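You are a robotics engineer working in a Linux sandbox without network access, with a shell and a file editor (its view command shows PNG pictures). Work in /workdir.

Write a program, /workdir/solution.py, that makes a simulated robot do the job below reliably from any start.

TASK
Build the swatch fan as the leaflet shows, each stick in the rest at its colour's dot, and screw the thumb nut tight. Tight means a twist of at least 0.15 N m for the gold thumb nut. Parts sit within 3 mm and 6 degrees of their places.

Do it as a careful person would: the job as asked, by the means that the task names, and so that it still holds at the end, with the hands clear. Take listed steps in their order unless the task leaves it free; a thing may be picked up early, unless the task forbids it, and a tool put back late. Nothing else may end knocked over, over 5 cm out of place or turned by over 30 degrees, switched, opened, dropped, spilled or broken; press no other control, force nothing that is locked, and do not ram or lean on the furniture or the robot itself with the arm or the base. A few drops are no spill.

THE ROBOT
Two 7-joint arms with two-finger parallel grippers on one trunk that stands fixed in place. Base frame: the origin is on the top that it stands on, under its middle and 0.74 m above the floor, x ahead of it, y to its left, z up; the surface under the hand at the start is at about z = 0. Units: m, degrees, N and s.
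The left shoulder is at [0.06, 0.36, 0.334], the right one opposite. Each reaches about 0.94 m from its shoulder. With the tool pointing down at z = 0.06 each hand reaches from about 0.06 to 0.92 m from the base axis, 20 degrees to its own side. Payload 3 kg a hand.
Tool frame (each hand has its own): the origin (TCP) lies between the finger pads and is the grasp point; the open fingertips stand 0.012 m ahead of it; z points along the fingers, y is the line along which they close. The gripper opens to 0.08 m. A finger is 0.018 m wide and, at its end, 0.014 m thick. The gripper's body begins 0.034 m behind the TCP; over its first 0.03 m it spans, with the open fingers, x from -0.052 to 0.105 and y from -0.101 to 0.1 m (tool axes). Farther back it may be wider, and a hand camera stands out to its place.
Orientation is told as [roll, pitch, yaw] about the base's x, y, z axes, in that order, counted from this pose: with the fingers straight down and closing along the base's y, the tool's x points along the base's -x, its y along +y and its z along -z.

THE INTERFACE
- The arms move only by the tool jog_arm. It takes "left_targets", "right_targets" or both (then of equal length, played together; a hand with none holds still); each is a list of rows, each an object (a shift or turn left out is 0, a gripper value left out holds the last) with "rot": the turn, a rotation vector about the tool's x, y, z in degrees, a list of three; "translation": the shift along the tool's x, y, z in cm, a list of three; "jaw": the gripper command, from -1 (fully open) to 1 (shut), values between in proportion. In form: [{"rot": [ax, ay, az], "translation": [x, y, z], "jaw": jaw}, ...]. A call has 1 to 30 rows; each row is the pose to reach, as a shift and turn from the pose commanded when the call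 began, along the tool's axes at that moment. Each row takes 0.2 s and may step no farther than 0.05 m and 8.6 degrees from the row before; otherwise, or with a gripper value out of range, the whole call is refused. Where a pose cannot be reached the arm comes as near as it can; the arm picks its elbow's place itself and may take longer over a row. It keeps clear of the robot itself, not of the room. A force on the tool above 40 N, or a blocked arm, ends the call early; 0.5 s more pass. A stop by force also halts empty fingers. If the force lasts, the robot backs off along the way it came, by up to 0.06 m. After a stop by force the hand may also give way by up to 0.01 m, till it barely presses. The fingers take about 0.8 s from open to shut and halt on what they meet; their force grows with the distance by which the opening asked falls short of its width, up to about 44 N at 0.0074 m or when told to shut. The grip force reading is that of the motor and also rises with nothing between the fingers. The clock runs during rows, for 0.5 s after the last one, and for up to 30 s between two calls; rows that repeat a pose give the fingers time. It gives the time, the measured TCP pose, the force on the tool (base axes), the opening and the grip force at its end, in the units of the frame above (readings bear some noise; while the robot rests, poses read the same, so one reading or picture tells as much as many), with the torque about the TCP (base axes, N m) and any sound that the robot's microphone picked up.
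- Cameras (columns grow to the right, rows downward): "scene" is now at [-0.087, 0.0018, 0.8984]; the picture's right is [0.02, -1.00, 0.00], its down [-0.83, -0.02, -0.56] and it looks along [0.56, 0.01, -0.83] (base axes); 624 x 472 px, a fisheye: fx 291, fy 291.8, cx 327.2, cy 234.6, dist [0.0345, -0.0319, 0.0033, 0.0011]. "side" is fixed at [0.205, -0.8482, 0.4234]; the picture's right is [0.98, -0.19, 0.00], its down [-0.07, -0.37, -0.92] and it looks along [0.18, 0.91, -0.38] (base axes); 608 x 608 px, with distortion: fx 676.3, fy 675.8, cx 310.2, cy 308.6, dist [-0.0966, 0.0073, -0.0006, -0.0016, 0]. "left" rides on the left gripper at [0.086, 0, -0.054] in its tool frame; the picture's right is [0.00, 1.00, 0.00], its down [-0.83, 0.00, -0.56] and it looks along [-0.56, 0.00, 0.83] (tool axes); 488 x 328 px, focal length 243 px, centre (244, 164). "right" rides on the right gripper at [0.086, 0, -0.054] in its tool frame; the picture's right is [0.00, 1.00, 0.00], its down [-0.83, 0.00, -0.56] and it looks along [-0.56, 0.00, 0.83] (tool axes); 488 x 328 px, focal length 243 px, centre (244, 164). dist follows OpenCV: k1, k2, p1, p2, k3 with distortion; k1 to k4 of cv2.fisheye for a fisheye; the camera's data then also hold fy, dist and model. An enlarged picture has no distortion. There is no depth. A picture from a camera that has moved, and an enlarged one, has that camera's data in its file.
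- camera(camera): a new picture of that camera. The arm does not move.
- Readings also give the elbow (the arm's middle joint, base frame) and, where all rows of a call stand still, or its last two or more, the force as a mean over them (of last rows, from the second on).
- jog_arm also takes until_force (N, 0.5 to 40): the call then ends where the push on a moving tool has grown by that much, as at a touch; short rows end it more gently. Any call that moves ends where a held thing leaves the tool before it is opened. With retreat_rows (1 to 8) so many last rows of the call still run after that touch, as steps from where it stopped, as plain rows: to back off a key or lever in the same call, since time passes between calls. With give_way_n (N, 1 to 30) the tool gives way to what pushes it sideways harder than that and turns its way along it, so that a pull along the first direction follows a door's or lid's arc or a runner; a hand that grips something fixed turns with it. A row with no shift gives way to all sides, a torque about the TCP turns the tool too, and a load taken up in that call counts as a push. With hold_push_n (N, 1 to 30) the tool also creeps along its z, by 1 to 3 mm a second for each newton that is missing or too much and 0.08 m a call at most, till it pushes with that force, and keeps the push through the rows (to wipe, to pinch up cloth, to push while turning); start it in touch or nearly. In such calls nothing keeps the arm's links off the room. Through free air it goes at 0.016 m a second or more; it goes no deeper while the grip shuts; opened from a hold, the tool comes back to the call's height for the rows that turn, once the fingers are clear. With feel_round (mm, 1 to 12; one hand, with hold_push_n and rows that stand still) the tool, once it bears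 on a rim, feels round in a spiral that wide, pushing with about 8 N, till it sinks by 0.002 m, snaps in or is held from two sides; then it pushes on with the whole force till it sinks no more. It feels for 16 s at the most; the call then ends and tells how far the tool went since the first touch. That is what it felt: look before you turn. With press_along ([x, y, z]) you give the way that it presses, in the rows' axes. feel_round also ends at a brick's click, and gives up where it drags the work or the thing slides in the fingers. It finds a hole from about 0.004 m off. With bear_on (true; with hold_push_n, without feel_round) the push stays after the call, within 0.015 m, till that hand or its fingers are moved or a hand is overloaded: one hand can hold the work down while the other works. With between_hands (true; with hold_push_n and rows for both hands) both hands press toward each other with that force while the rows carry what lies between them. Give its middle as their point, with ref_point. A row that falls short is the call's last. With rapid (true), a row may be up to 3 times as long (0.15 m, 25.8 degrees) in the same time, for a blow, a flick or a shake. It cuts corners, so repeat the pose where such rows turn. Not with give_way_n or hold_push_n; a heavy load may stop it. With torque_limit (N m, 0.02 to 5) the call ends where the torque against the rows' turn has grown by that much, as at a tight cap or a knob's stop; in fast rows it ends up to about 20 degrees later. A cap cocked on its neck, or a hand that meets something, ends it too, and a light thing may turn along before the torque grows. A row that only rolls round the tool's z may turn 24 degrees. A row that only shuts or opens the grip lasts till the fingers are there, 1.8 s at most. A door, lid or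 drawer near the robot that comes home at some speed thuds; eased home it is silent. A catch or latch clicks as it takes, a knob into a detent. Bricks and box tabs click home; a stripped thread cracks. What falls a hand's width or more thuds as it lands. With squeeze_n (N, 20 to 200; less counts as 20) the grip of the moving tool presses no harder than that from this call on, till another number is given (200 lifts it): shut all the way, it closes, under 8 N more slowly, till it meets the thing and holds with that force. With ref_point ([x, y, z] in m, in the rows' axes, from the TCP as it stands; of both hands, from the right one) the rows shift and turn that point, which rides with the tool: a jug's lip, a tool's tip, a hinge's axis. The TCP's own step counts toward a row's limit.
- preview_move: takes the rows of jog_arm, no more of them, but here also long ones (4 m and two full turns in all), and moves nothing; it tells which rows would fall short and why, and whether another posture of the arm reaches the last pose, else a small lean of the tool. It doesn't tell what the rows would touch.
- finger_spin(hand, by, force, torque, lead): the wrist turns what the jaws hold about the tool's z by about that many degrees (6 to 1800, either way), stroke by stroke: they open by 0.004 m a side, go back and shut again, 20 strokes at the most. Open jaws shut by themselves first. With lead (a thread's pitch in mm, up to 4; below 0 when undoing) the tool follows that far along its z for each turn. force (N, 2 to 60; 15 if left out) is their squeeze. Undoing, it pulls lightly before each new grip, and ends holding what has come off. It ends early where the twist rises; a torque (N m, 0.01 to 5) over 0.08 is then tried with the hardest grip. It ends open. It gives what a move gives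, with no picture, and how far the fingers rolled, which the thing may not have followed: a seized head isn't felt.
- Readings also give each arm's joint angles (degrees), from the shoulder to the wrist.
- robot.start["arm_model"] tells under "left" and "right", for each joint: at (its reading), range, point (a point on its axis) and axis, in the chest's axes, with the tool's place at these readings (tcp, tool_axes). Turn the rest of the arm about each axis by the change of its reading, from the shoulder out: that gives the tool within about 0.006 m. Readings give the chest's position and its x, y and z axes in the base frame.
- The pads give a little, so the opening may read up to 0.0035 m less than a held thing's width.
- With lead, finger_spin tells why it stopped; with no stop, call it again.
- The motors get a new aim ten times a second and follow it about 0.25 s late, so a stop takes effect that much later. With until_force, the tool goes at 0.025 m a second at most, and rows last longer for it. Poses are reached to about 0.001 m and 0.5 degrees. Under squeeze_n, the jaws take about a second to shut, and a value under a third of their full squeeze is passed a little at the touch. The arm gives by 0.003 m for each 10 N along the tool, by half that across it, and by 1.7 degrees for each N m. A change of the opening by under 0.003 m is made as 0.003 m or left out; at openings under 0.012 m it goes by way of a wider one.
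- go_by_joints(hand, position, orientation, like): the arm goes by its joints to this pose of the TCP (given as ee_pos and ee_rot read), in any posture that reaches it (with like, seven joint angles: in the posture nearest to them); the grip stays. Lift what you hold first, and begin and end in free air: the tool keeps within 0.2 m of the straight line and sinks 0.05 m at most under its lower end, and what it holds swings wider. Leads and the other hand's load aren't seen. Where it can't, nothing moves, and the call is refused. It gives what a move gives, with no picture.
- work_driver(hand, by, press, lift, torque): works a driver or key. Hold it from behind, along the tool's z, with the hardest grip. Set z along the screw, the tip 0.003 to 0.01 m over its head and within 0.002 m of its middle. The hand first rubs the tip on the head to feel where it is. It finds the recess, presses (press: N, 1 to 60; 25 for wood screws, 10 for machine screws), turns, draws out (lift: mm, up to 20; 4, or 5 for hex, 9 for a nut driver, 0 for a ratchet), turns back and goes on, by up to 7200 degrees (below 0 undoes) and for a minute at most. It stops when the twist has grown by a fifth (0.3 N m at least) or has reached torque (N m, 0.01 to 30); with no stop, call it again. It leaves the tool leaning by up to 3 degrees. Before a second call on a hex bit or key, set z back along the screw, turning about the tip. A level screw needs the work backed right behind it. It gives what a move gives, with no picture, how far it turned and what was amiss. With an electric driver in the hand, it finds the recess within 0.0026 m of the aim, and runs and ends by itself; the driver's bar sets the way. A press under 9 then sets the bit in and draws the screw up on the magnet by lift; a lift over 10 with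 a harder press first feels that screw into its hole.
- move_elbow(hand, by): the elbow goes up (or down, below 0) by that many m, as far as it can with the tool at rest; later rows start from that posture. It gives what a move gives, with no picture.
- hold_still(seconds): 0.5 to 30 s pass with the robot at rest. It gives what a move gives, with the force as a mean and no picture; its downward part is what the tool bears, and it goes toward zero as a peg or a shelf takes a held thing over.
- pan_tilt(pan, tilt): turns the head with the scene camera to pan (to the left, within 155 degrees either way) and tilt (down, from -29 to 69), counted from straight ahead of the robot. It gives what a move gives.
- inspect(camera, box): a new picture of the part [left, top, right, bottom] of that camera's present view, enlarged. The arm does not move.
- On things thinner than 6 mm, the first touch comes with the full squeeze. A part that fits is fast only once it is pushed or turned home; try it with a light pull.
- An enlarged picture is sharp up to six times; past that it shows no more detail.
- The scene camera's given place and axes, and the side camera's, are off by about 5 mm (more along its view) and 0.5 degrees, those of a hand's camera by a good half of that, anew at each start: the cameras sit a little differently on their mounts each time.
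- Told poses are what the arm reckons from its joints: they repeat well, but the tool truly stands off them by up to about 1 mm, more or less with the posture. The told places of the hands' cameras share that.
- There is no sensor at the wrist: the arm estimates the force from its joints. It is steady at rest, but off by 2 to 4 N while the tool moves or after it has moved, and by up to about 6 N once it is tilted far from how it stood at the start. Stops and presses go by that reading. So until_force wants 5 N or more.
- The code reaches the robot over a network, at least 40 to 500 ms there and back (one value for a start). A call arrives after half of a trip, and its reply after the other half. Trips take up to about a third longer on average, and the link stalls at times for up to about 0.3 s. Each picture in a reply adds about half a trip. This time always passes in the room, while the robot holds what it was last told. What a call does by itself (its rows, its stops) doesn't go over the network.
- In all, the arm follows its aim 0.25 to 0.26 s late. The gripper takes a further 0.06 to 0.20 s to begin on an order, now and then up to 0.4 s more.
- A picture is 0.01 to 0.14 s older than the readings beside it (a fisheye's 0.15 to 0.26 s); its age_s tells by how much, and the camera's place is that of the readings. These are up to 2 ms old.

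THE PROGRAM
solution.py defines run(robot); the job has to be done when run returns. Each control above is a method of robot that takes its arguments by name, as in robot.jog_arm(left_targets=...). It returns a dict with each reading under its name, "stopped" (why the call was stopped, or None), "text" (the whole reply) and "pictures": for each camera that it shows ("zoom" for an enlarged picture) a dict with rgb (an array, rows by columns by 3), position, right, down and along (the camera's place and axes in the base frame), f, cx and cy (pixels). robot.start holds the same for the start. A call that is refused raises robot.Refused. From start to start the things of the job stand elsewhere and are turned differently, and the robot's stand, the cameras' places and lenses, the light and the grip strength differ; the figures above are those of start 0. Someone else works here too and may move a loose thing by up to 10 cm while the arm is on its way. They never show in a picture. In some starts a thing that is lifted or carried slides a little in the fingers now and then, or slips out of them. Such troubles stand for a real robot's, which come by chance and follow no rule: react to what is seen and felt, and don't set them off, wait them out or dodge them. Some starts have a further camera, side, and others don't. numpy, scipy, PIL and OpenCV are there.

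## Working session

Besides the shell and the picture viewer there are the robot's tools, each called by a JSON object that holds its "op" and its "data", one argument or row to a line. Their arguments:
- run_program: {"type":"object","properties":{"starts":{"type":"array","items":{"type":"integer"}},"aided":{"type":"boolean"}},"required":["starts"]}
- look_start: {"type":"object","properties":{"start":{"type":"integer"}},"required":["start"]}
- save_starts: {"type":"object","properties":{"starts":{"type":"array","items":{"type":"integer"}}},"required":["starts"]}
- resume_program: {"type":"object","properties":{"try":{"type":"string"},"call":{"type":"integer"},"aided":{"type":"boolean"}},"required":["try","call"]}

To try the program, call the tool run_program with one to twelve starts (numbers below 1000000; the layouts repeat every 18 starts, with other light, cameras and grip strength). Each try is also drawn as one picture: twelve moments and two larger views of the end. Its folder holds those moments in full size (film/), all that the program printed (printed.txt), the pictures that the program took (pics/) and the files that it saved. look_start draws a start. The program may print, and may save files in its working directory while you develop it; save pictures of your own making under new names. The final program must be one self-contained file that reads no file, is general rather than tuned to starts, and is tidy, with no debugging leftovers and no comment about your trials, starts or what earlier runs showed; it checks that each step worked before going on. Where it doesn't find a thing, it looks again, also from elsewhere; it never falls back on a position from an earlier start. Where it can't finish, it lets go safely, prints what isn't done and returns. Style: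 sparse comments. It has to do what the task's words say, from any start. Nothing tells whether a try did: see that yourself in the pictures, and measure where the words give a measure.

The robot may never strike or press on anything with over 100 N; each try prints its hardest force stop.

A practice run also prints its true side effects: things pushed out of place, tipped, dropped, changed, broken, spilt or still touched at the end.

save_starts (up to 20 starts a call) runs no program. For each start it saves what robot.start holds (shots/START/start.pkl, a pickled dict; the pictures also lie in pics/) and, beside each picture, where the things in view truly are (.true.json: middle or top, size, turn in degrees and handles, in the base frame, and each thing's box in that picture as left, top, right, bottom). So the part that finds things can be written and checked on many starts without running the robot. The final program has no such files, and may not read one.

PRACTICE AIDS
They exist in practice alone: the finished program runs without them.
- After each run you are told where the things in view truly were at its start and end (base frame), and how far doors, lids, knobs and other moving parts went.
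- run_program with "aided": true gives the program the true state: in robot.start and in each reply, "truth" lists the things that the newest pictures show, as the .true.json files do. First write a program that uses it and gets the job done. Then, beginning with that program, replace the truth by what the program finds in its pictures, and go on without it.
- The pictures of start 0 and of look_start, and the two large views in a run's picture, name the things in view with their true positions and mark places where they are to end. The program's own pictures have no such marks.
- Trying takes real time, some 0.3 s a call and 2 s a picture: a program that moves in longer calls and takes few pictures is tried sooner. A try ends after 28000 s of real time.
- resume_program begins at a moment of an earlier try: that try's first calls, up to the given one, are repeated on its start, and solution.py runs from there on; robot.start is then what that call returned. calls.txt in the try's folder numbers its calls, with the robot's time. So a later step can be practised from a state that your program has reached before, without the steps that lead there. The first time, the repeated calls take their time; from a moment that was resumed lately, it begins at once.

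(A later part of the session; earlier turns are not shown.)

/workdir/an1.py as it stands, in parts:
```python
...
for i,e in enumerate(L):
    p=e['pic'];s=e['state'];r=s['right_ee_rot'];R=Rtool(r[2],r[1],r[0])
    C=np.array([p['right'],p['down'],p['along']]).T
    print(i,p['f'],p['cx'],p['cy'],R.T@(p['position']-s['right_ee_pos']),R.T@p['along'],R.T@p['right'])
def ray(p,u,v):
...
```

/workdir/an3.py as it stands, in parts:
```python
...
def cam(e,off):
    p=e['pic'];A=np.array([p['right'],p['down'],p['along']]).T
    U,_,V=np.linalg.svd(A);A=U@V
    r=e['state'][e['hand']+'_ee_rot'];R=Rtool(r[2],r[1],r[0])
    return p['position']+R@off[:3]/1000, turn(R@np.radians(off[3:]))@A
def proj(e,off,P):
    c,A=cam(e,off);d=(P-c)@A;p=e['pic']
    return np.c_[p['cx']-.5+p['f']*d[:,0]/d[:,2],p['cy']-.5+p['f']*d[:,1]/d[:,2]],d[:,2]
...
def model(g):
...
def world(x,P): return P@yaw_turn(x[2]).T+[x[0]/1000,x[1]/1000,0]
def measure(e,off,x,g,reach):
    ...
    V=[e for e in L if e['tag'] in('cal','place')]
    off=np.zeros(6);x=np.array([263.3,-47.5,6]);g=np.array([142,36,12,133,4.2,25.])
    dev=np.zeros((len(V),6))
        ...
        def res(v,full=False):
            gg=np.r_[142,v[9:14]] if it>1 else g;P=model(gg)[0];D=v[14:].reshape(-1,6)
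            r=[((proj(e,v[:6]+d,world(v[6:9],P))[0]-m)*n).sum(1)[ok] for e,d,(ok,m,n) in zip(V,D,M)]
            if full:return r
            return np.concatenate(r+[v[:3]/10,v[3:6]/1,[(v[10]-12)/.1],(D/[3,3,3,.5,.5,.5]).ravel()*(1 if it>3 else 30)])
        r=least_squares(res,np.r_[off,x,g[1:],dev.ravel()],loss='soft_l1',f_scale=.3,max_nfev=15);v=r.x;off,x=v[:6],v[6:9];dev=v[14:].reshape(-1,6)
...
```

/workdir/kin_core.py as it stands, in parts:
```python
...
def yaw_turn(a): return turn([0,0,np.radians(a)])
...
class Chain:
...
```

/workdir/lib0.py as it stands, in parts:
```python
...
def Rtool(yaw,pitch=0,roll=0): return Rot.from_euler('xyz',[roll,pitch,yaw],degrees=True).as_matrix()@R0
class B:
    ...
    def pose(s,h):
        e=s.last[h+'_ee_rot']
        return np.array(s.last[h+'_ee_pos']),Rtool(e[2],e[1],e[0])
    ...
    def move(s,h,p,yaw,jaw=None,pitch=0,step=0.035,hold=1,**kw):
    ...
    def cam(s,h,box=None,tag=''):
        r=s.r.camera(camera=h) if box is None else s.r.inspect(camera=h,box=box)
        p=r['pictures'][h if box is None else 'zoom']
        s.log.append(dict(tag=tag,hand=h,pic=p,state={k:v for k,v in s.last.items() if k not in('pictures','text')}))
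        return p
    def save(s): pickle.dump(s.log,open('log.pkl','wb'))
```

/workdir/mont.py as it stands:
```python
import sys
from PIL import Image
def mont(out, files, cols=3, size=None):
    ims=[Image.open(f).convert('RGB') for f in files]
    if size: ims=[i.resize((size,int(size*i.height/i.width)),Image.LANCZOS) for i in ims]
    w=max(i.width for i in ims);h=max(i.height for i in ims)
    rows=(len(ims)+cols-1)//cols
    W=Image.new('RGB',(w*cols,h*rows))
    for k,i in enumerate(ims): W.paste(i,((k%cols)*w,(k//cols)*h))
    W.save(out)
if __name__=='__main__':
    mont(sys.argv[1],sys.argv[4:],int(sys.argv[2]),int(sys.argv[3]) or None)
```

{"op": "run_program", "data": {
  "starts": [3],
  "aided": true
}}

```text
start 3: the program ran to its end; ended at 86 s after 58 calls; force stops 0; side effects: none; picture: runs/005_start3/film.png
truly, at the start (base frame, m): swatch stand middle [0.316, -0.042, 0.028], turned -84.0 degrees; purple display stick middle [0.324, 0.211, 0.019], turned -93.0 degrees; blue display stick middle [0.285, -0.303, 0.019], turned -89.0 degrees; teal display stick middle [0.286, -0.345, 0.019], turned -89.0 degrees; green display stick middle [0.328, 0.294, 0.019], turned -93.0 degrees; yellow display stick middle [0.322, 0.169, 0.019], turned -93.0 degrees; orange display stick middle [0.285, -0.261, 0.019], turned -89.0 degrees; red display stick middle [0.326, 0.252, 0.019], turned -93.0 degrees; gold thumb nut middle [0.275, -0.381, 0.015], turned 102.0 degrees; swatch fan leaflet middle [0.562, -0.161, 0.133], turned -86.0 degrees; parts board middle [0.286, -0.324, 0.009], turned -89.0 degrees
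truly, at the end (base frame, m): swatch stand middle [0.316, -0.042, 0.028], turned -84.0 degrees; purple display stick middle [0.324, 0.211, 0.019], turned -93.0 degrees; blue display stick middle [0.285, -0.303, 0.019], turned -89.0 degrees; teal display stick middle [0.286, -0.345, 0.019], turned -89.0 degrees; green display stick middle [0.328, 0.294, 0.019], turned -93.0 degrees; yellow display stick middle [0.322, 0.169, 0.019], turned -93.0 degrees; orange display stick middle [0.285, -0.261, 0.019], turned -89.0 degrees; red display stick middle [0.326, 0.252, 0.019], turned -93.0 degrees; gold thumb nut middle [0.275, -0.381, 0.015], turned 102.0 degrees; parts board middle [0.326, 0.231, 0.009], turned -93.0 degrees; purple towel middle [0.368, 0.464, 0.023], its own corners [[0.29, 0.528, 0.003], [0.362, 0.411, 0.002], [0.479, 0.407, 0.003], [0.334, 0.546, 0.011]], 25% lying open; swatch fan leaflet middle [0.562, -0.161, 0.133], turned -86.0 degrees
.5, -0.5, 20.1, 31.1] [-0.1, -0.2, -0.6] 0.0 24.3 None
right 66.3 [0.4293, -0.09, 0.0167] [0.1, 0.0, 5.6] [35.4, 25.6, 0.5, 142.7, -0.9, 11.6, 31.2] [0.0, -0.6, -1.6] 0.0 24.2 None
right 68.5 [0.4285, -0.0897, 0.0123] [0.0, 0.0, 5.6] [35.6, 26.4, 0.5, 142.6, -0.9, 11.0, 31.3] [-0.3, -0.4, 0.0] 0.0 24.2 stopped in row 7 (right hand): the force on the tool changed by as much as was asked; the commanded pose now lies on the row's line, as far along as the tool got
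['t: 68.5', 'left_ee_pos: [0.5196, 0.4599, 0.3106]']
right 69.7 [0.4285, -0.0897, 0.0123] [0.1, 0.0, 5.6] [35.6, 26.4, 0.5, 142.6, -0.9, 11.0, 31.3] [-0.5, -0.6, -0.1] 0.0 23.8 None
right 71.0 [0.4283, -0.0896, 0.0799] [-0.3, -0.1, 5.6] [35.7, 14.6, 0.5, 145.3, -1.2, 20.2, 31.7] [-0.1, -0.6, -0.8] 0.0 23.7 None
rest3
right 72.3 [0.3509, -0.0387, 0.0801] [-0.3, -0.2, 5.6] [44.5, 12.1, 2.9, 149.6, -3.2, 18.4, 44.8] [0.8, -0.7, -0.2] 0.0 24.3 None
right 73.4 [0.3505, -0.0386, 0.0528] [0.4, 0.2, 5.6] [43.9, 17.0, 3.3, 148.9, -2.4, 14.0, 43.7] [0.3, -1.0, -0.8] 0.0 24.2 None
right 74.9 [0.3506, -0.0387, 0.0511] [0.3, 0.2, 5.6] [44.0, 17.4, 3.2, 148.8, -2.5, 13.8, 43.8] [-0.4, -0.6, -0.5] 0.0 24.6 stopped in row 4 (right hand): the force on the tool changed by as much as was asked; the commanded pose now lies on the row's line, as far along as the tool got
['t: 74.9', 'left_ee_pos: [0.5196, 0.4599, 0.3106]']
right 76.2 [0.3506, -0.0387, 0.0511] [0.3, 0.2, 5.6] [43.9, 17.4, 3.2, 148.8, -2.5, 13.8, 43.8] [0.3, 0.6, -0.2] 0.0 24.3 None
right 77.3 [0.3513, -0.0386, 0.0803] [0.1, -0.3, 5.6] [43.9, 12.0, 3.5, 149.8, -2.6, 18.0, 44.1] [-0.5, -1.4, -0.9] 0.0 24.1 None
stick
right 79.5 [0.3201, 0.2114, 0.0801] [-0.1, 0.1, -2.9] [64.5, 34.4, 1.1, 109.4, -0.9, 36.3, 69.0] [-0.3, -1.0, -0.5] 0.0 24.6 None
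right 80.8 [0.3195, 0.2107, 0.0369] [0.1, 0.1, -2.9] [64.5, 39.5, 1.0, 108.4, -1.0, 32.1, 69.0] [-1.5, -1.0, -0.1] 0.0 23.9 None
right 83.3 [0.3201, 0.2113, 0.0323] [0.1, 0.1, -2.9] [64.5, 40.2, 1.0, 108.0, -1.0, 31.8, 69.0] [0.6, -1.0, -0.2] 0.0 24.4 stopped in row 9 (right hand): the force on the tool changed by as much as was asked; the commanded pose now lies on the row's line, as far along as the tool got
['t: 83.3', 'left_ee_pos: [0.5196, 0.4599, 0.3106]']
right 84.6 [0.3201, 0.2114, 0.0323] [0.1, 0.1, -2.9] [64.5, 40.2, 1.0, 108.0, -1.0, 31.8, 69.0] [0.5, -0.7, -0.6] 0.0 24.6 None
right 86.0 [0.3199, 0.2095, 0.0804] [-0.2, -0.2, -3.2] [64.7, 34.2, 0.8, 109.8, -1.3, 36.2, 69.6] [0.0, -0.2, -1.3] 0.0 24.0 None
```

```bash
cd /workdir; d=$(ls -d runs/* | tail -1); sed -n '6,200p' $d/printed.txt | sed -E 's/\[[^]]*,[^]]*,[^]]*,[^]]*,[^]]*,[^]]*,[^]]*\]//' | cut -c1-170; python3 mont.py a.png 2 800 $(ls $d/pics/*zoom.png)
```

```text
right 13.2 [0.3037, -0.0435, 0.1202] [0.1, 0.1, 5.7]  [0.5, -0.3, -0.7] 0.08 0.0 None
right 16.4 [0.3036, -0.0436, 0.1203] [0.1, 0.1, 5.6]  [0.5, -0.3, -0.7] 0.0203 0.1 None
right 18.9 [0.3036, -0.0436, 0.1203] [0.1, 0.1, 5.6]  [0.5, -0.4, -0.5] 0.0 24.6 None
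small moves
right 20.4 [0.3036, -0.0436, 0.1203] [0.1, 0.1, 5.6]  [0.5, -0.3, -0.7] 0.0 23.9 None
right 21.7 [0.3036, -0.0436, 0.1203] [0.1, 0.1, 5.6]  [0.5, -0.3, -0.5] 0.0 24.6 None
right 22.9 [0.3036, -0.0436, 0.1203] [0.1, 0.1, 5.6]  [0.5, -0.4, -0.6] 0.0 24.2 None
right 24.2 [0.3036, -0.0436, 0.1203] [0.1, 0.1, 5.6]  [0.5, -0.3, -0.5] 0.0 24.0 None
right 25.5 [0.3046, -0.0436, 0.1201] [0.1, 0.1, 5.6]  [0.5, -0.6, -0.5] 0.0 24.2 None
right 26.8 [0.3046, -0.0436, 0.1201] [0.1, 0.1, 5.6]  [0.4, -0.6, -0.4] 0.0 24.5 None
right 28.1 [0.3048, -0.0428, 0.12] [0.1, 0.1, 5.6]  [1.6, -1.0, -0.8] 0.0 24.3 None
right 29.4 [0.3048, -0.0428, 0.1201] [0.1, 0.1, 5.6]  [1.6, -1.1, -0.8] 0.0 24.0 None
right 30.6 [0.305, -0.0416, 0.1202] [0.1, 0.1, 5.6]  [2.3, -0.8, -0.5] 0.0 24.1 None
right 31.9 [0.305, -0.0416, 0.1202] [0.1, 0.1, 5.6]  [2.3, -0.7, -0.4] 0.0 24.2 None
right 33.2 [0.305, -0.0416, 0.1202] [0.1, 0.1, 5.6]  [2.3, -0.6, -0.5] 0.0 23.9 None
right 34.5 [0.305, -0.0418, 0.1191] [0.1, 0.1, 5.6]  [0.5, -0.5, -0.8] 0.0 24.2 None
right 35.7 [0.305, -0.0418, 0.1191] [0.1, 0.1, 5.6]  [0.4, -0.5, -0.8] 0.0 25.1 None
longer
right 37.4 [0.2928, -0.0433, 0.1188] [0.1, 0.1, 5.6]  [-0.2, -1.3, 0.0] 0.0 24.6 None
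right 39.0 [0.3049, -0.0416, 0.1193] [0.1, 0.1, 5.6]  [0.0, -0.6, -1.2] 0.0 23.7 None
right 40.7 [0.303, -0.0301, 0.1192] [0.1, 0.1, 5.6]  [1.0, -1.0, -0.5] 0.0 23.9 None
right 42.4 [0.3049, -0.0418, 0.119] [0.1, 0.1, 5.6]  [-0.3, 0.7, -1.2] 0.0 24.7 None
right 44.0 [0.3047, -0.042, 0.1067] [0.1, 0.1, 5.6]  [0.7, -0.8, -0.2] 0.0 24.8 None
right 45.7 [0.3049, -0.0415, 0.1187] [0.1, 0.1, 5.6]  [0.6, -0.2, -1.5] 0.0 24.6 None
right 48.4 [0.3049, -0.0415, 0.1187] [0.1, 0.1, 5.6]  [0.6, -0.2, -1.5] 0.0 23.8 None
plate
right 49.5 [0.3087, -0.0433, 0.0803] [0.1, 0.1, 5.6]  [-0.5, 0.0, -0.3] 0.0 24.2 None
right 50.8 [0.3075, -0.0426, 0.0285] [-0.2, -0.2, 5.6]  [-0.2, -0.1, 0.8] 0.0 23.8 None
right 52.6 [0.3076, -0.0425, 0.0265] [-0.2, -0.2, 5.6]  [1.1, -0.1, -0.4] 0.0 24.6 stopped in row 6 (right hand): the force on the tool changed by as much as was asked; t
['t: 52.6', 'left_ee_pos: [0.5196, 0.4599, 0.3106]']
right 53.9 [0.3076, -0.0425, 0.0262] [-0.2, -0.2, 5.6]  [-0.1, -0.9, 0.0] 0.0 24.2 None
right 55.1 [0.3086, -0.0435, 0.0799] [0.0, 0.2, 5.6]  [-0.2, 0.4, -0.3] 0.0 24.5 None
post
right 56.2 [0.2636, -0.0475, 0.08] [0.1, 0.1, 5.6]  [0.7, -0.6, -0.3] 0.0 24.4 None
right 57.3 [0.2632, -0.0476, 0.0738] [0.1, 0.0, 5.6]  [-0.7, -1.4, 0.2] 0.0 24.3 None
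right 59.6 [0.2631, -0.0471, 0.0692] [0.1, 0.0, 5.6]  [-0.5, -1.3, 0.2] 0.0 24.1 stopped in row 8 (right hand): the force on the tool changed by as much as was asked; the
['t: 59.6', 'left_ee_pos: [0.5196, 0.4599, 0.3106]']
right 60.9 [0.2631, -0.0471, 0.0692] [0.1, 0.0, 5.6]  [-0.5, -1.4, 0.0] 0.0 24.4 None
right 62.0 [0.2638, -0.0474, 0.0799] [0.1, 0.0, 5.6]  [-0.1, -0.6, 0.6] 0.0 24.6 None
table
right 64.2 [0.4274, -0.0893, 0.0806] [0.1, 0.0, 5.6]  [-0.1, -0.2, -0.6] 0.0 24.3 None
right 66.3 [0.4293, -0.09, 0.0167] [0.1, 0.0, 5.6]  [0.0, -0.6, -1.6] 0.0 24.2 None
right 68.5 [0.4285, -0.0897, 0.0123] [0.0, 0.0, 5.6]  [-0.3, -0.4, 0.0] 0.0 24.2 stopped in row 7 (right hand): the force on the tool changed by as much as was asked; the
['t: 68.5', 'left_ee_pos: [0.5196, 0.4599, 0.3106]']
right 69.7 [0.4285, -0.0897, 0.0123] [0.1, 0.0, 5.6]  [-0.5, -0.6, -0.1] 0.0 23.8 None
right 71.0 [0.4283, -0.0896, 0.0799] [-0.3, -0.1, 5.6]  [-0.1, -0.6, -0.8] 0.0 23.7 None
rest3
right 72.3 [0.3509, -0.0387, 0.0801] [-0.3, -0.2, 5.6]  [0.8, -0.7, -0.2] 0.0 24.3 None
right 73.4 [0.3505, -0.0386, 0.0528] [0.4, 0.2, 5.6]  [0.3, -1.0, -0.8] 0.0 24.2 None
right 74.9 [0.3506, -0.0387, 0.0511] [0.3, 0.2, 5.6]  [-0.4, -0.6, -0.5] 0.0 24.6 stopped in row 4 (right hand): the force on the tool changed by as much as was asked; th
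['t: 74.9', 'left_ee_pos: [0.5196, 0.4599, 0.3106]']
right 76.2 [0.3506, -0.0387, 0.0511] [0.3, 0.2, 5.6]  [0.3, 0.6, -0.2] 0.0 24.3 None
right 77.3 [0.3513, -0.0386, 0.0803] [0.1, -0.3, 5.6]  [-0.5, -1.4, -0.9] 0.0 24.1 None
stick
right 79.5 [0.3201, 0.2114, 0.0801] [-0.1, 0.1, -2.9]  [-0.3, -1.0, -0.5] 0.0 24.6 None
right 80.8 [0.3195, 0.2107, 0.0369] [0.1, 0.1, -2.9]  [-1.5, -1.0, -0.1] 0.0 23.9 None
right 83.3 [0.3201, 0.2113, 0.0323] [0.1, 0.1, -2.9]  [0.6, -1.0, -0.2] 0.0 24.4 stopped in row 9 (right hand): the force on the tool changed by as much as was asked; the
['t: 83.3', 'left_ee_pos: [0.5196, 0.4599, 0.3106]']
right 84.6 [0.3201, 0.2114, 0.0323] [0.1, 0.1, -2.9]  [0.5, -0.7, -0.6] 0.0 24.6 None
right 86.0 [0.3199, 0.2095, 0.0804] [-0.2, -0.2, -3.2]  [0.0, -0.2, -1.3] 0.0 24.0 None
```

View /workdir/a.png

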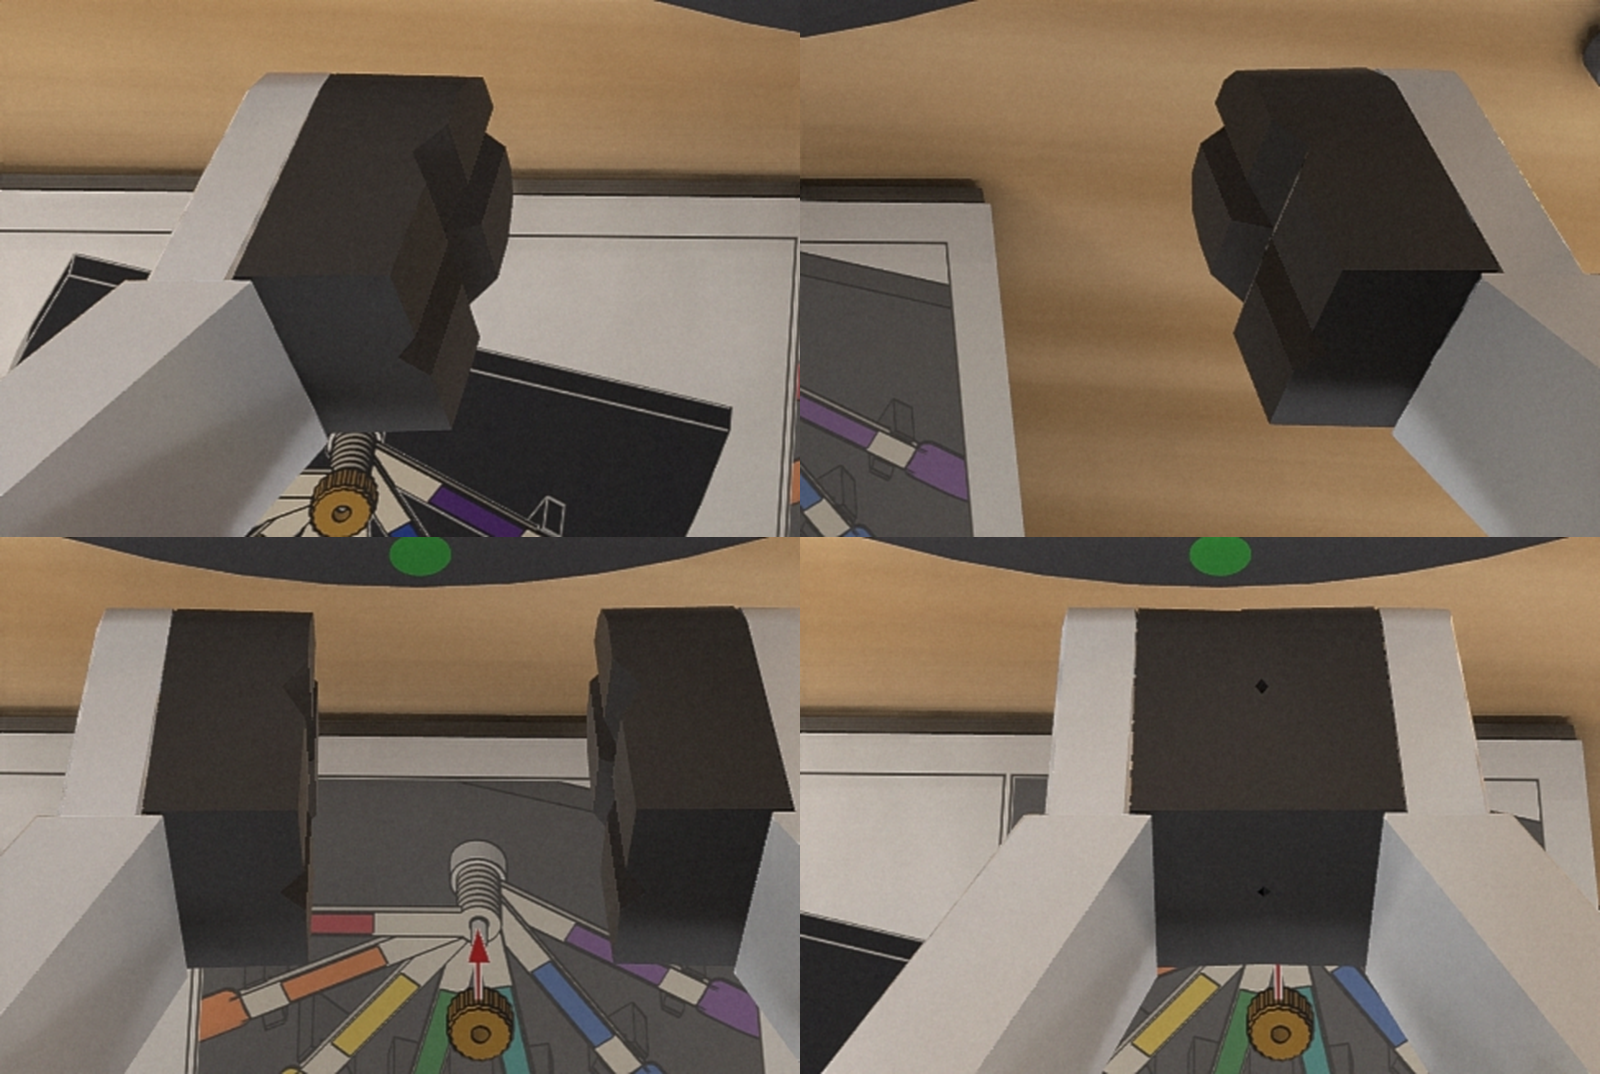

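```bash
cd /workdir
sed -i 's/(v\[10\]-12)/(v[10]-14)/; s/142,36,12,133,4.2,25./142,36,14,134,5,25./; s/off=np.zeros(6)/off=np.array([2.,-4,-3,0,0,0])/' an3.py; python3 an3.py | tail -15
cat > an6.py <<'EOF'
from an3 import *
L=pickle.load(open('runs/005_start3/log.pkl','rb'))
off,x,g,dev=pickle.load(open('ba.pkl','rb'))
k=488/800
# manual corners: (picture, half opening, name, side, u, v)
obs=[(1,40,'c',-1,232,277),(1,40,'t',-1,330,73),(1,40,'f',-1,329,432),(1,40,'b',-1,248,279),
(2,40,'c',1,1503-800,272),(2,40,'t',1,1383-800,69),(2,40,'f',1,1398-800,427),(2,40,'b',1,1484-800,273),
(3,10.15,'c',-1,142,811-537),(3,10.15,'t',-1,173,609-537),(3,10.15,'f',-1,188,967-537),(3,10.15,'b',-1,162,813-537),
(3,10.15,'c',1,794,811-537),(3,10.15,'t',1,738,607-537),(3,10.15,'f',1,736,964-537),(3,10.15,'b',1,773,813-537),
(4,0,'c',-1,1130-800,812-537),(4,0,'t',-1,1137-800,609-537),(4,0,'f',-1,1157-800,966-537),(4,0,'b',-1,1152-800,814-537),
(4,0,'c',1,1407-800,811-537),(4,0,'t',1,1378-800,607-537),(4,0,'f',1,1368-800,965-537),(4,0,'b',1,1384-800,813-537)]
names='ctfb'
def res(v):
    r=[]
    for i,w,n,s,a,b in obs:
        e=L[i];q=v[3*names.index(n):][:3];p=np.array([q[0],s*(w+q[1]),q[2]])/1000
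        st=e['state'];ro=st['right_ee_rot'];P=st['right_ee_pos']+Rtool(ro[2],ro[1],ro[0])@p
        o=off.copy();o[1]=v[12];o[3]+=v[13];o[5]+=v[14]
        r.append(proj(e,o,P[None])[0][0]-[a*k,b*k])
    return np.concatenate(r)
r=least_squares(res,[9,8,-6,9,8,12,-9,7,-6,9,7,-6,-4,0,0]);print(r.x[:12].reshape(4,3),r.x[12:],r.fun.std())
for e in L:
    st=e['state'];ro=st['right_ee_rot'];R=Rtool(ro[2],ro[1],ro[0]);print(R.T@(e['pic']['position']-st['right_ee_pos'])*1000,R.T@e['pic']['along']*100,e['pic']['f'])
EOF
python3 an6.py
```

```text
[ 2.724 -4.02  -3.782 -0.229  0.108  0.017] [262.941 -47.185   5.553] [142.     35.817  14.    134.183   5.174  24.957] [0.09, 0.11, 0.1, 0.07, 0.08, 0.09, 0.09, 0.15]
[ 2.725 -4.02  -3.782 -0.228  0.108  0.016] [262.941 -47.185   5.553] [142.     35.818  14.    134.182   5.174  24.957] [0.09, 0.11, 0.1, 0.07, 0.08, 0.09, 0.09, 0.15]
[[ 0.158  0.158 -0.217 -0.004  0.037 -0.021]
 [ 0.446 -0.129 -0.319 -0.051 -0.05  -0.01 ]
 [ 0.519  0.348  0.176  0.126 -0.101  0.024]
 [-0.189  0.23  -0.352 -0.049 -0.038 -0.061]
 [-0.366 -0.289 -0.047 -0.108  0.038 -0.019]
 [-0.089 -0.09   0.085  0.031  0.076  0.03 ]
 [-0.013 -0.147  0.154  0.113 -0.048  0.099]
 [-0.202 -0.298  0.279 -0.09   0.129 -0.025]]
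5 20 [[271.948 183.398]] 5 22 [[272.388 186.888]] 5 24 [[272.84  190.469]] 5 57 [[282.467 266.772]] 
7 20 [[273.981 182.58 ]] 7 22 [[274.46  186.072]] 7 24 [[274.951 189.654]] 7 57 [[285.43 266.05]] 
9 20 [[274.061 183.273]] 9 22 [[274.484 186.73 ]] 9 24 [[274.918 190.277]] 9 57 [[284.162 265.868]] 
11 20 [[273.071 182.165]] 11 22 [[273.448 185.62 ]] 11 24 [[273.834 189.166]] 11 57 [[282.074 264.744]] 
13 20 [[262.992 117.921]] 13 22 [[263.281 121.297]] 13 24 [[263.579 124.763]] 13 57 [[269.932 198.87 ]] 
[[11.81   8.386 -7.738]
 [11.223  8.42   7.558]
 [-4.777  7.086 -7.979]
 [12.165  7.075 -8.082]] [-4.529 -0.076 -0.165] 2.3560906361354967
[ 86.513   0.177 -53.549] [-56.261  -0.148  82.672] 242.9
[ 86.523   0.078 -53.649] [-56.251  -0.157  82.682] 885.1
[ 86.513   0.177 -53.649] [-56.24   -0.166  82.682] 885.1
[ 86.403   0.116 -53.549] [-56.24   -0.068  82.682] 885.1
[ 86.403   0.116 -53.549] [-56.24   -0.068  82.682] 885.1
```

```bash
cd /workdir; cat >> an6.py <<'EOF'
obs0=obs
def res2(v):
    global obs
    obs=[(i,{4:v[15],3:w}.get(i,w),n,s,a,b) for i,w,n,s,a,b in obs0];return res(v)
r=least_squares(res2,np.r_[r.x,0]);print(r.x[:12].reshape(4,3),r.x[12:],r.fun.std());print(np.c_[[o[0] for o in obs],r.fun.reshape(-1,2)].T)
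print([ (e['pic']['cx'],e['pic']['cy'],e['state']['right_opening']) for e in L])
EOF
python3 an6.py | tail -14
```

```text
[ 86.513   0.177 -53.649] [-56.24   -0.166  82.682] 885.1
[ 86.403   0.116 -53.549] [-56.24   -0.068  82.682] 885.1
[ 86.403   0.116 -53.549] [-56.24   -0.068  82.682] 885.1
[[10.358  9.179 -6.807]
 [ 9.759  9.214  8.778]
 [-6.541  7.854 -7.052]
 [10.721  7.843 -7.158]] [-4.618 -0.078 -0.168 -0.967] 0.7044574118733075
[[ 1.     1.     1.     1.     2.     2.     2.     2.     3.     3.     3.     3.     3.     3.     3.     3.     4.     4.     4.     4.     4.
   4.     4.     4.   ]
 [ 0.16   1.136 -1.72   1.609  0.293  0.54  -0.967  1.316 -0.249  0.837 -1.045  0.522 -0.353  1.418 -0.999  0.081 -0.396  0.039 -0.778 -0.201 -0.432
   0.066 -1.594  0.545]
 [ 0.139  0.168 -0.286 -0.006 -0.754 -0.292 -1.09  -0.21   0.875 -0.213  0.003  0.739 -0.264  0.272  0.688 -0.33  -0.063 -0.424  0.259 -0.202  0.063
   0.483  0.431 -0.   ]]
[(244.0, 164.0, 0.08), (604.8, -211.4, 0.08), (-116.8, -211.4, 0.08), (244.0, -211.4, 0.0203), (244.0, -211.4, 0.0)]
```

```bash
cd /workdir; cat > an7.py <<'EOF'
import an3
from an3 import *
L=pickle.load(open('runs/004_start3/log.pkl','rb'))
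V=[e for e in L if e['tag'] in('cal','place')]
off,x,g,dev=pickle.load(open('ba.pkl','rb'))
M=[measure(e,off+d,x,g,2) for e,d in zip(V,dev)]
for w in (30,3,1):
  def res(v):
    gg=np.r_[v[9:11],14,134,v[11],25];P=model(gg)[0];D=v[16:].reshape(-1,6);r=[]
    for e,d,(ok,m,n) in zip(V,D,M):
        u=proj(e,v[:6]+d,world(v[6:9],P))[0];c=np.array([243.5,163.5]);t=(u-c)/243
        u=c+(u-c)*(1+v[12]/100+v[15]/100*(t**2).sum(1))[:,None]+v[13:15]
        r.append(((u-m)*n).sum(1)[ok])
    return np.concatenate(r+[v[:3]/10,v[3:6]/1,(D/[3,3,3,.5,.5,.5]).ravel()*w])
  r=least_squares(res,np.r_[off,x,142,36,5,0,0,0,0,dev.ravel()],loss='soft_l1',f_scale=.3,max_nfev=25);print(r.x[:16],r.cost)
print(r.x[16:].reshape(-1,6))
EOF
python3 an7.py
```

```text
[  1.356  -4.248  -2.408  -0.242   0.117  -0.205 263.67  -47.249   5.776 141.83   35.913   5.179  -0.771   0.08    0.122  -0.203] 20.857612791614365
[  1.149  -4.014  -2.155  -0.238   0.092  -0.031 263.659 -47.145   5.593 141.841  35.879   5.18   -0.944   0.17    0.281  -0.256] 13.674173246453499
[  1.043  -3.928  -2.033  -0.222   0.078   0.016 263.739 -47.13    5.553 141.841  35.857   5.181  -1.      0.124   0.314  -0.287] 13.039184671282765
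[[ 0.131  0.246  0.175  0.008 -0.055 -0.014]
 [ 0.13  -0.013 -0.182  0.063 -0.019  0.052]
 [ 0.172  0.115  0.341 -0.023 -0.076 -0.054]
 [-0.048 -0.064 -0.519  0.035  0.021 -0.028]
 [-0.274  0.068 -0.209  0.019  0.016  0.06 ]
 [ 0.035 -0.351 -0.009 -0.078  0.033 -0.028]
 [ 0.009  0.044  0.053  0.003  0.007  0.042]
 [-0.074 -0.287  0.148 -0.086  0.097 -0.021]]
```

```bash
cd /workdir; cat kin_core.py lib0.py > solution.py; cat >> solution.py <<'EOF'
def run(robot):
    b=B(robot); ch={h:Chain(robot.start,h) for h in('left','right')}; b.show=lambda h:None
    T={t['name']:t for t in robot.start['truth']}
    for h,s in (('left',1),('right',-1)):
        p=b.pose(h)[0]; p[2]=max(p[2],0.31); b.move(h,p,0); b.move(h,[0.52,0.46*s,0.31],0)
    robot.pan_tilt(pan=0,tilt=66); b.cam('scene',tag='scene')
    for box in ([150,180,290,320],[257,180,397,320],[364,180,504,320],[150,130,504,340]): b.cam('scene',box,tag='scenez')
    st=T['swatch stand']; a=st['yaw']+90; post=np.array(st['centre'])-0.053*yaw_turn(a)[:,0]; post[2]=0
    def at(r,ang,z,side=0): return post+yaw_turn(a+ang)@[r,side,z]
    for h,s in (('left',1),('right',-1)):
        b.move(h,[0.33,0.05*s,0.31],0)
        for r,ang,z in ((.05,0,.22),(.05,-45*s,.16),(.05,45*s,.16),(.1,0,.16),(.02,0,.16),(.05,0,.145)):
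            b.move(h,at(r,ang,z),a+ang,hold=2,step=.02); b.cam(h,tag='cal')
        b.cam(h,[100,200,388,328],tag='open')
        b.move(h,at(r,ang,z),a+ang,hold=5,jaw=.5); b.cam(h,[100,200,388,328],tag='half')
        b.move(h,[0.33,0.05*s,0.31],0,jaw=-1); b.move(h,[0.52,0.46*s,0.31],0)
    b.log.append(dict(tag='truth',post=post,a=a,T=T))
    b.save()
EOF
```

```text
(no output)
```

{"op": "run_program", "data": {
  "starts": [4,11,13],
  "aided": true
}}

```text
start 4: the program ran to its end; ended at 69 s after 46 calls; force stops 0; side effects: none; picture: runs/006_start4/film.png
truly, at the start (base frame, m): swatch stand middle [0.334, -0.05, 0.028], turned -84.0 degrees; purple display stick middle [0.294, 0.216, 0.019], turned -86.0 degrees; blue display stick middle [0.308, -0.295, 0.019], turned -92.0 degrees; teal display stick middle [0.306, -0.337, 0.019], turned -92.0 degrees; green display stick middle [0.288, 0.3, 0.019], turned -86.0 degrees; yellow display stick middle [0.297, 0.174, 0.019], turned -86.0 degrees; orange display stick middle [0.31, -0.253, 0.019], turned -92.0 degrees; red display stick middle [0.291, 0.258, 0.019], turned -86.0 degrees; gold thumb nut middle [0.3, -0.379, 0.015], turned 88.0 degrees; swatch fan leaflet middle [0.573, -0.032, 0.133], turned -89.0 degrees; parts board middle [0.308, -0.316, 0.009], turned -92.0 degrees
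truly, at the end (base frame, m): swatch stand middle [0.334, -0.05, 0.028], turned -84.0 degrees; purple display stick middle [0.294, 0.216, 0.019], turned -86.0 degrees; blue display stick middle [0.308, -0.295, 0.019], turned -92.0 degrees; teal display stick middle [0.306, -0.337, 0.019], turned -92.0 degrees; green display stick middle [0.288, 0.3, 0.019], turned -86.0 degrees; yellow display stick middle [0.297, 0.174, 0.019], turned -86.0 degrees; orange display stick middle [0.31, -0.253, 0.019], turned -92.0 degrees; red display stick middle [0.291, 0.258, 0.019], turned -86.0 degrees; gold thumb nut middle [0.3, -0.379, 0.015], turned 88.0 degrees; purple towel middle [0.368, 0.464, 0.023], its own corners [[0.29, 0.528, 0.003], [0.362, 0.411, 0.002], [0.479, 0.407, 0.003], [0.334, 0.546, 0.011]], 25% lying open; parts board middle [0.308, -0.316, 0.009], turned -92.0 degrees; parts board middle [0.294, 0.237, 0.009], turned -86.0 degrees

start 11: the program ran to its end; ended at 63 s after 46 calls; force stops 0; side effects: none; picture: runs/006_start11/film.png
truly, at the start (base frame, m): swatch stand middle [0.294, -0.046, 0.028], turned -86.0 degrees; purple display stick middle [0.301, 0.213, 0.019], turned -92.0 degrees; blue display stick middle [0.305, -0.283, 0.019], turned -87.0 degrees; teal display stick middle [0.307, -0.325, 0.019], turned -87.0 degrees; green display stick middle [0.304, 0.297, 0.019], turned -92.0 degrees; yellow display stick middle [0.3, 0.171, 0.019], turned -92.0 degrees; orange display stick middle [0.303, -0.241, 0.019], turned -87.0 degrees; red display stick middle [0.303, 0.255, 0.019], turned -92.0 degrees; gold thumb nut middle [0.267, -0.37, 0.015], turned -162.0 degrees; swatch fan leaflet middle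 [0.573, -0.06, 0.133], turned -75.0 degrees; parts board middle [0.307, -0.304, 0.009], turned -87.0 degrees; parts board middle [0.303, 0.234, 0.009], turned -92.0 degrees
truly, at the end (base frame, m): swatch stand middle [0.294, -0.046, 0.028], turned -86.0 degrees; purple display stick middle [0.301, 0.213, 0.019], turned -92.0 degrees; blue display stick middle [0.305, -0.283, 0.019], turned -87.0 degrees; teal display stick middle [0.307, -0.325, 0.019], turned -87.0 degrees; green display stick middle [0.304, 0.297, 0.019], turned -92.0 degrees; yellow display stick middle [0.3, 0.171, 0.019], turned -92.0 degrees; orange display stick middle [0.303, -0.241, 0.019], turned -87.0 degrees; red display stick middle [0.303, 0.255, 0.019], turned -92.0 degrees; gold thumb nut middle [0.267, -0.37, 0.015], turned -162.0 degrees; purple towel middle [0.368, 0.464, 0.023], its own corners [[0.29, 0.528, 0.003], [0.362, 0.411, 0.002], [0.479, 0.407, 0.003], [0.334, 0.546, 0.011]], 25% lying open; parts board middle [0.307, -0.304, 0.009], turned -87.0 degrees; parts board middle [0.303, 0.234, 0.009], turned -92.0 degrees

start 13: the program ran to its end; ended at 70 s after 46 calls; force stops 0; side effects: none; picture: runs/006_start13/film.png
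truly, at the start (base frame, m): swatch stand middle [0.326, -0.03, 0.028], turned -90.0 degrees; purple display stick middle [0.315, 0.205, 0.019], turned -87.0 degrees; blue display stick middle [0.323, -0.288, 0.019], turned -86.0 degrees; teal display stick middle [0.326, -0.33, 0.019], turned -86.0 degrees; green display stick middle [0.311, 0.289, 0.019], turned -87.0 degrees; yellow display stick middle [0.317, 0.163, 0.019], turned -87.0 degrees; orange display stick middle [0.32, -0.246, 0.019], turned -86.0 degrees; red display stick middle [0.313, 0.247, 0.019], turned -87.0 degrees; gold thumb nut middle [0.325, -0.372, 0.015], turned 94.0 degrees; swatch fan leaflet middle [0.594, -0.104, 0.133], turned -98.0 degrees; parts board middle [0.325, -0.309, 0.009], turned -86.0 degrees
truly, at the end (base frame, m): swatch stand middle [0.326, -0.03, 0.028], turned -90.0 degrees; purple display stick middle [0.315, 0.205, 0.019], turned -87.0 degrees; blue display stick middle [0.323, -0.288, 0.019], turned -86.0 degrees; teal display stick middle [0.326, -0.33, 0.019], turned -86.0 degrees; green display stick middle [0.311, 0.289, 0.019], turned -87.0 degrees; yellow display stick middle [0.317, 0.163, 0.019], turned -87.0 degrees; orange display stick middle [0.32, -0.246, 0.019], turned -86.0 degrees; red display stick middle [0.313, 0.247, 0.019], turned -87.0 degrees; gold thumb nut middle [0.325, -0.372, 0.015], turned 94.0 degrees; purple towel middle [0.368, 0.464, 0.023], its own corners [[0.29, 0.528, 0.003], [0.362, 0.411, 0.002], [0.479, 0.407, 0.003], [0.334, 0.546, 0.011]], 25% lying open; parts board middle [0.325, -0.309, 0.009], turned -86.0 degrees; swatch fan leaflet middle [0.594, -0.104, 0.133], turned -98.0 degrees; parts board middle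 [0.315, 0.226, 0.009], turned -87.0 degrees
```

```bash
cd /workdir; cat > an8.py <<'EOF'
import an3,glob
from an3 import *
g=np.array([141.85,35.9,14,134,5.15,25.])
out={}
for f in sorted(glob.glob('runs/00[678]_*/log.pkl')):
  L=pickle.load(open(f,'rb'));tr=L[-1]
  for h in('left','right'):
    V=[e for e in L if e['tag']=='cal' and e['hand']==h]
    off=np.zeros(6);x=np.r_[tr['post'][:2]*1000,tr['a']];dev=np.zeros((len(V),6))
    for it,reach in enumerate([12,8,4,3,2,2]):
        M=[measure(e,off+d,x,g,reach) for e,d in zip(V,dev)]
        def res(v,free):
            P=model(g)[0];D=v[10:].reshape(-1,6);r=[]
            for e,d,(ok,m,n) in zip(V,D,M):
                u=proj(e,v[:6]+d,world(v[6:9],P))[0];c=np.array([243.5,163.5]);u=c+(u-c)*(1+v[9]/100)
                r.append(((u-m)*n).sum(1)[ok])
            return np.concatenate(r+[v[:3]/20,v[3:6]/2,[v[9]*(0 if free else 100)],(D/[3,3,3,.5,.5,.5]).ravel()*(3 if it>2 else 30)])
        r=least_squares(res,np.r_[off,x,0,dev.ravel()],loss='soft_l1',f_scale=.3,max_nfev=10,args=(0,));v=r.x;off,x=v[:6],v[6:9];dev=v[10:].reshape(-1,6)
    r2=least_squares(res,v,loss='soft_l1',f_scale=.3,max_nfev=15,args=(1,))
    print(f[5:17],h,np.r_[tr['post'][:2]*1000,tr['a']],'\n  ',v[:10],round(r.cost,1),'\n  ',r2.x[:10],round(r2.cost,1))
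    out[f,h]=(v,r2.x)
pickle.dump(out,open('ba2.pkl','wb'))
EOF
python3 an8.py
```

```text
006_start11/ left [241.129 -49.697   4.   ] 
   [  0.906  -0.307  -3.439  -0.083  -0.087  -0.061 239.545 -49.68    3.509  -0.   ] 11.9 
   [ -0.57   -0.284  -2.146  -0.08    0.01   -0.056 239.701 -49.665   3.507  -0.831] 10.9
006_start11/ right [241.129 -49.697   4.   ] 
   [  0.583   0.661   2.063   0.152  -0.036   0.03  241.055 -49.142   3.541  -0.   ] 13.3 
   [ -1.001   0.685   3.37    0.15    0.066   0.044 241.26  -49.097   3.528  -0.862] 12.2
006_start13/ left [273. -30.   0.] 
   [  0.546   2.229   0.767  -0.135  -0.122   0.301 271.251 -30.486   0.392  -0.   ] 16.0 
   [ -0.995   2.195   2.044  -0.147  -0.015   0.325 271.468 -30.469   0.368  -0.845] 15.0
006_start13/ right [273. -30.   0.] 
   [  1.349   1.476   6.279  -0.165  -0.188  -0.092 271.889 -30.481   0.333  -0.   ] 19.3 
   [ -0.1     1.444   7.433  -0.183  -0.085  -0.073 272.07  -30.436   0.307  -0.788] 18.4
006_start4/l left [281.29 -55.54   6.  ] 
   [ -2.544   0.206   3.695   0.171  -0.056  -0.091 281.468 -56.211   6.724  -0.   ] 20.5 
   [ -3.684   0.177   4.688   0.162   0.024  -0.102 281.582 -56.169   6.73   -0.664] 19.8
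006_start4/l right [281.29 -55.54   6.  ] 
   [  3.537  -0.211  -4.716   0.019  -0.363   0.181 280.032 -56.142   6.612  -0.   ] 16.6 
   [  1.99   -0.156  -3.486   0.025  -0.273   0.177 280.341 -56.104   6.623  -0.778] 15.7
```

```bash
cd /workdir; cat > an9.py <<'EOF'
from an3 import *
g=np.array([141.85,35.9,14,134,5.15,25.]);K=model(g)[2]
out=pickle.load(open('ba2.pkl','rb'))
for (f,h),(v0,v1) in out.items():
    L=pickle.load(open(f,'rb'));V=[e for e in L if e['tag']=='cal' and e['hand']==h]
    dev=v0[10:].reshape(-1,6);M=[measure(e,v0[:6]+d,v0[6:9],g,2) for e,d in zip(V,dev)]
    line=f[5:17]+h
    for kind in(0,1):
        def res(v):
            gg=g.copy()
            if kind==0: gg[:2]+=v[10:12]
            else: gg[3:5]+=v[10:12]
            P=model(gg)[0];D=v[12:].reshape(-1,6);r=[]
            for e,d,(ok,m,n) in zip(V,D,M):
                u=proj(e,v[:6]+d,world(v[6:9],P))[0];c=np.array([243.5,163.5]);u=c+(u-c)*(1+v[9]/100)
                r.append(((u-m)*n).sum(1)[ok&(K==kind)])
            return np.concatenate(r+[v[:3]/20,v[3:6]/2,(D/[3,3,3,.5,.5,.5]).ravel()*3])
        r=least_squares(res,np.r_[v0[:10],0,0,v0[10:]],loss='soft_l1',f_scale=.3,max_nfev=20)
        line+=f'\n   {kind} {r.x[:6]} f {r.x[9]:.2f} {r.x[10:12]}'
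    print(line)
EOF
python3 an9.py; python3 mont.py a.png 3 600 $(ls runs/006_start4/pics/*zoom.png | sed -n '1,6p') $(ls runs/006_start13/pics/*zoom.png | sed -n '4,6p')
```

```text
006_start11/left
   0 [-0.74  -0.248 -2.955 -0.103  0.098 -0.057] f -0.55 [ 0.261 -0.105]
   1 [ 0.431 -0.315 -1.794 -0.095 -0.064 -0.068] f -0.01 [-1.248 -0.036]
006_start11/right
   0 [-1.601  0.868  2.022  0.128  0.209 -0.015] f -0.64 [ 0.689 -0.024]
   1 [-0.012  0.736  3.023  0.131 -0.01   0.045] f -0.00 [-0.782  0.014]
006_start13/left
   0 [-1.522  2.469  0.786 -0.052  0.164  0.2  ] f -0.52 [ 0.522 -0.182]
   1 [ 0.01   2.02   1.958 -0.137 -0.064  0.218] f 0.01 [-0.97   0.047]
006_start13/right
   0 [-1.272  1.834  5.877 -0.051  0.236 -0.067] f -0.31 [ 0.524 -0.503]
   1 [ 0.95   1.205  7.438 -0.194 -0.163 -0.082] f 0.00 [-0.846  0.088]
006_start4/lleft
   0 [-4.27   0.349  4.042  0.184  0.159 -0.044] f -0.49 [ 0.244 -0.216]
   1 [-2.94   0.037  5.012  0.116 -0.034  0.035] f 0.01 [-0.959  0.087]
006_start4/lright
   0 [ 1.842  0.12  -4.561  0.107 -0.095  0.186] f -0.49 [ 0.441 -0.374]
   1 [ 3.148 -0.394 -3.358 -0.005 -0.308  0.185] f 0.09 [-1.264 -0.118]
```

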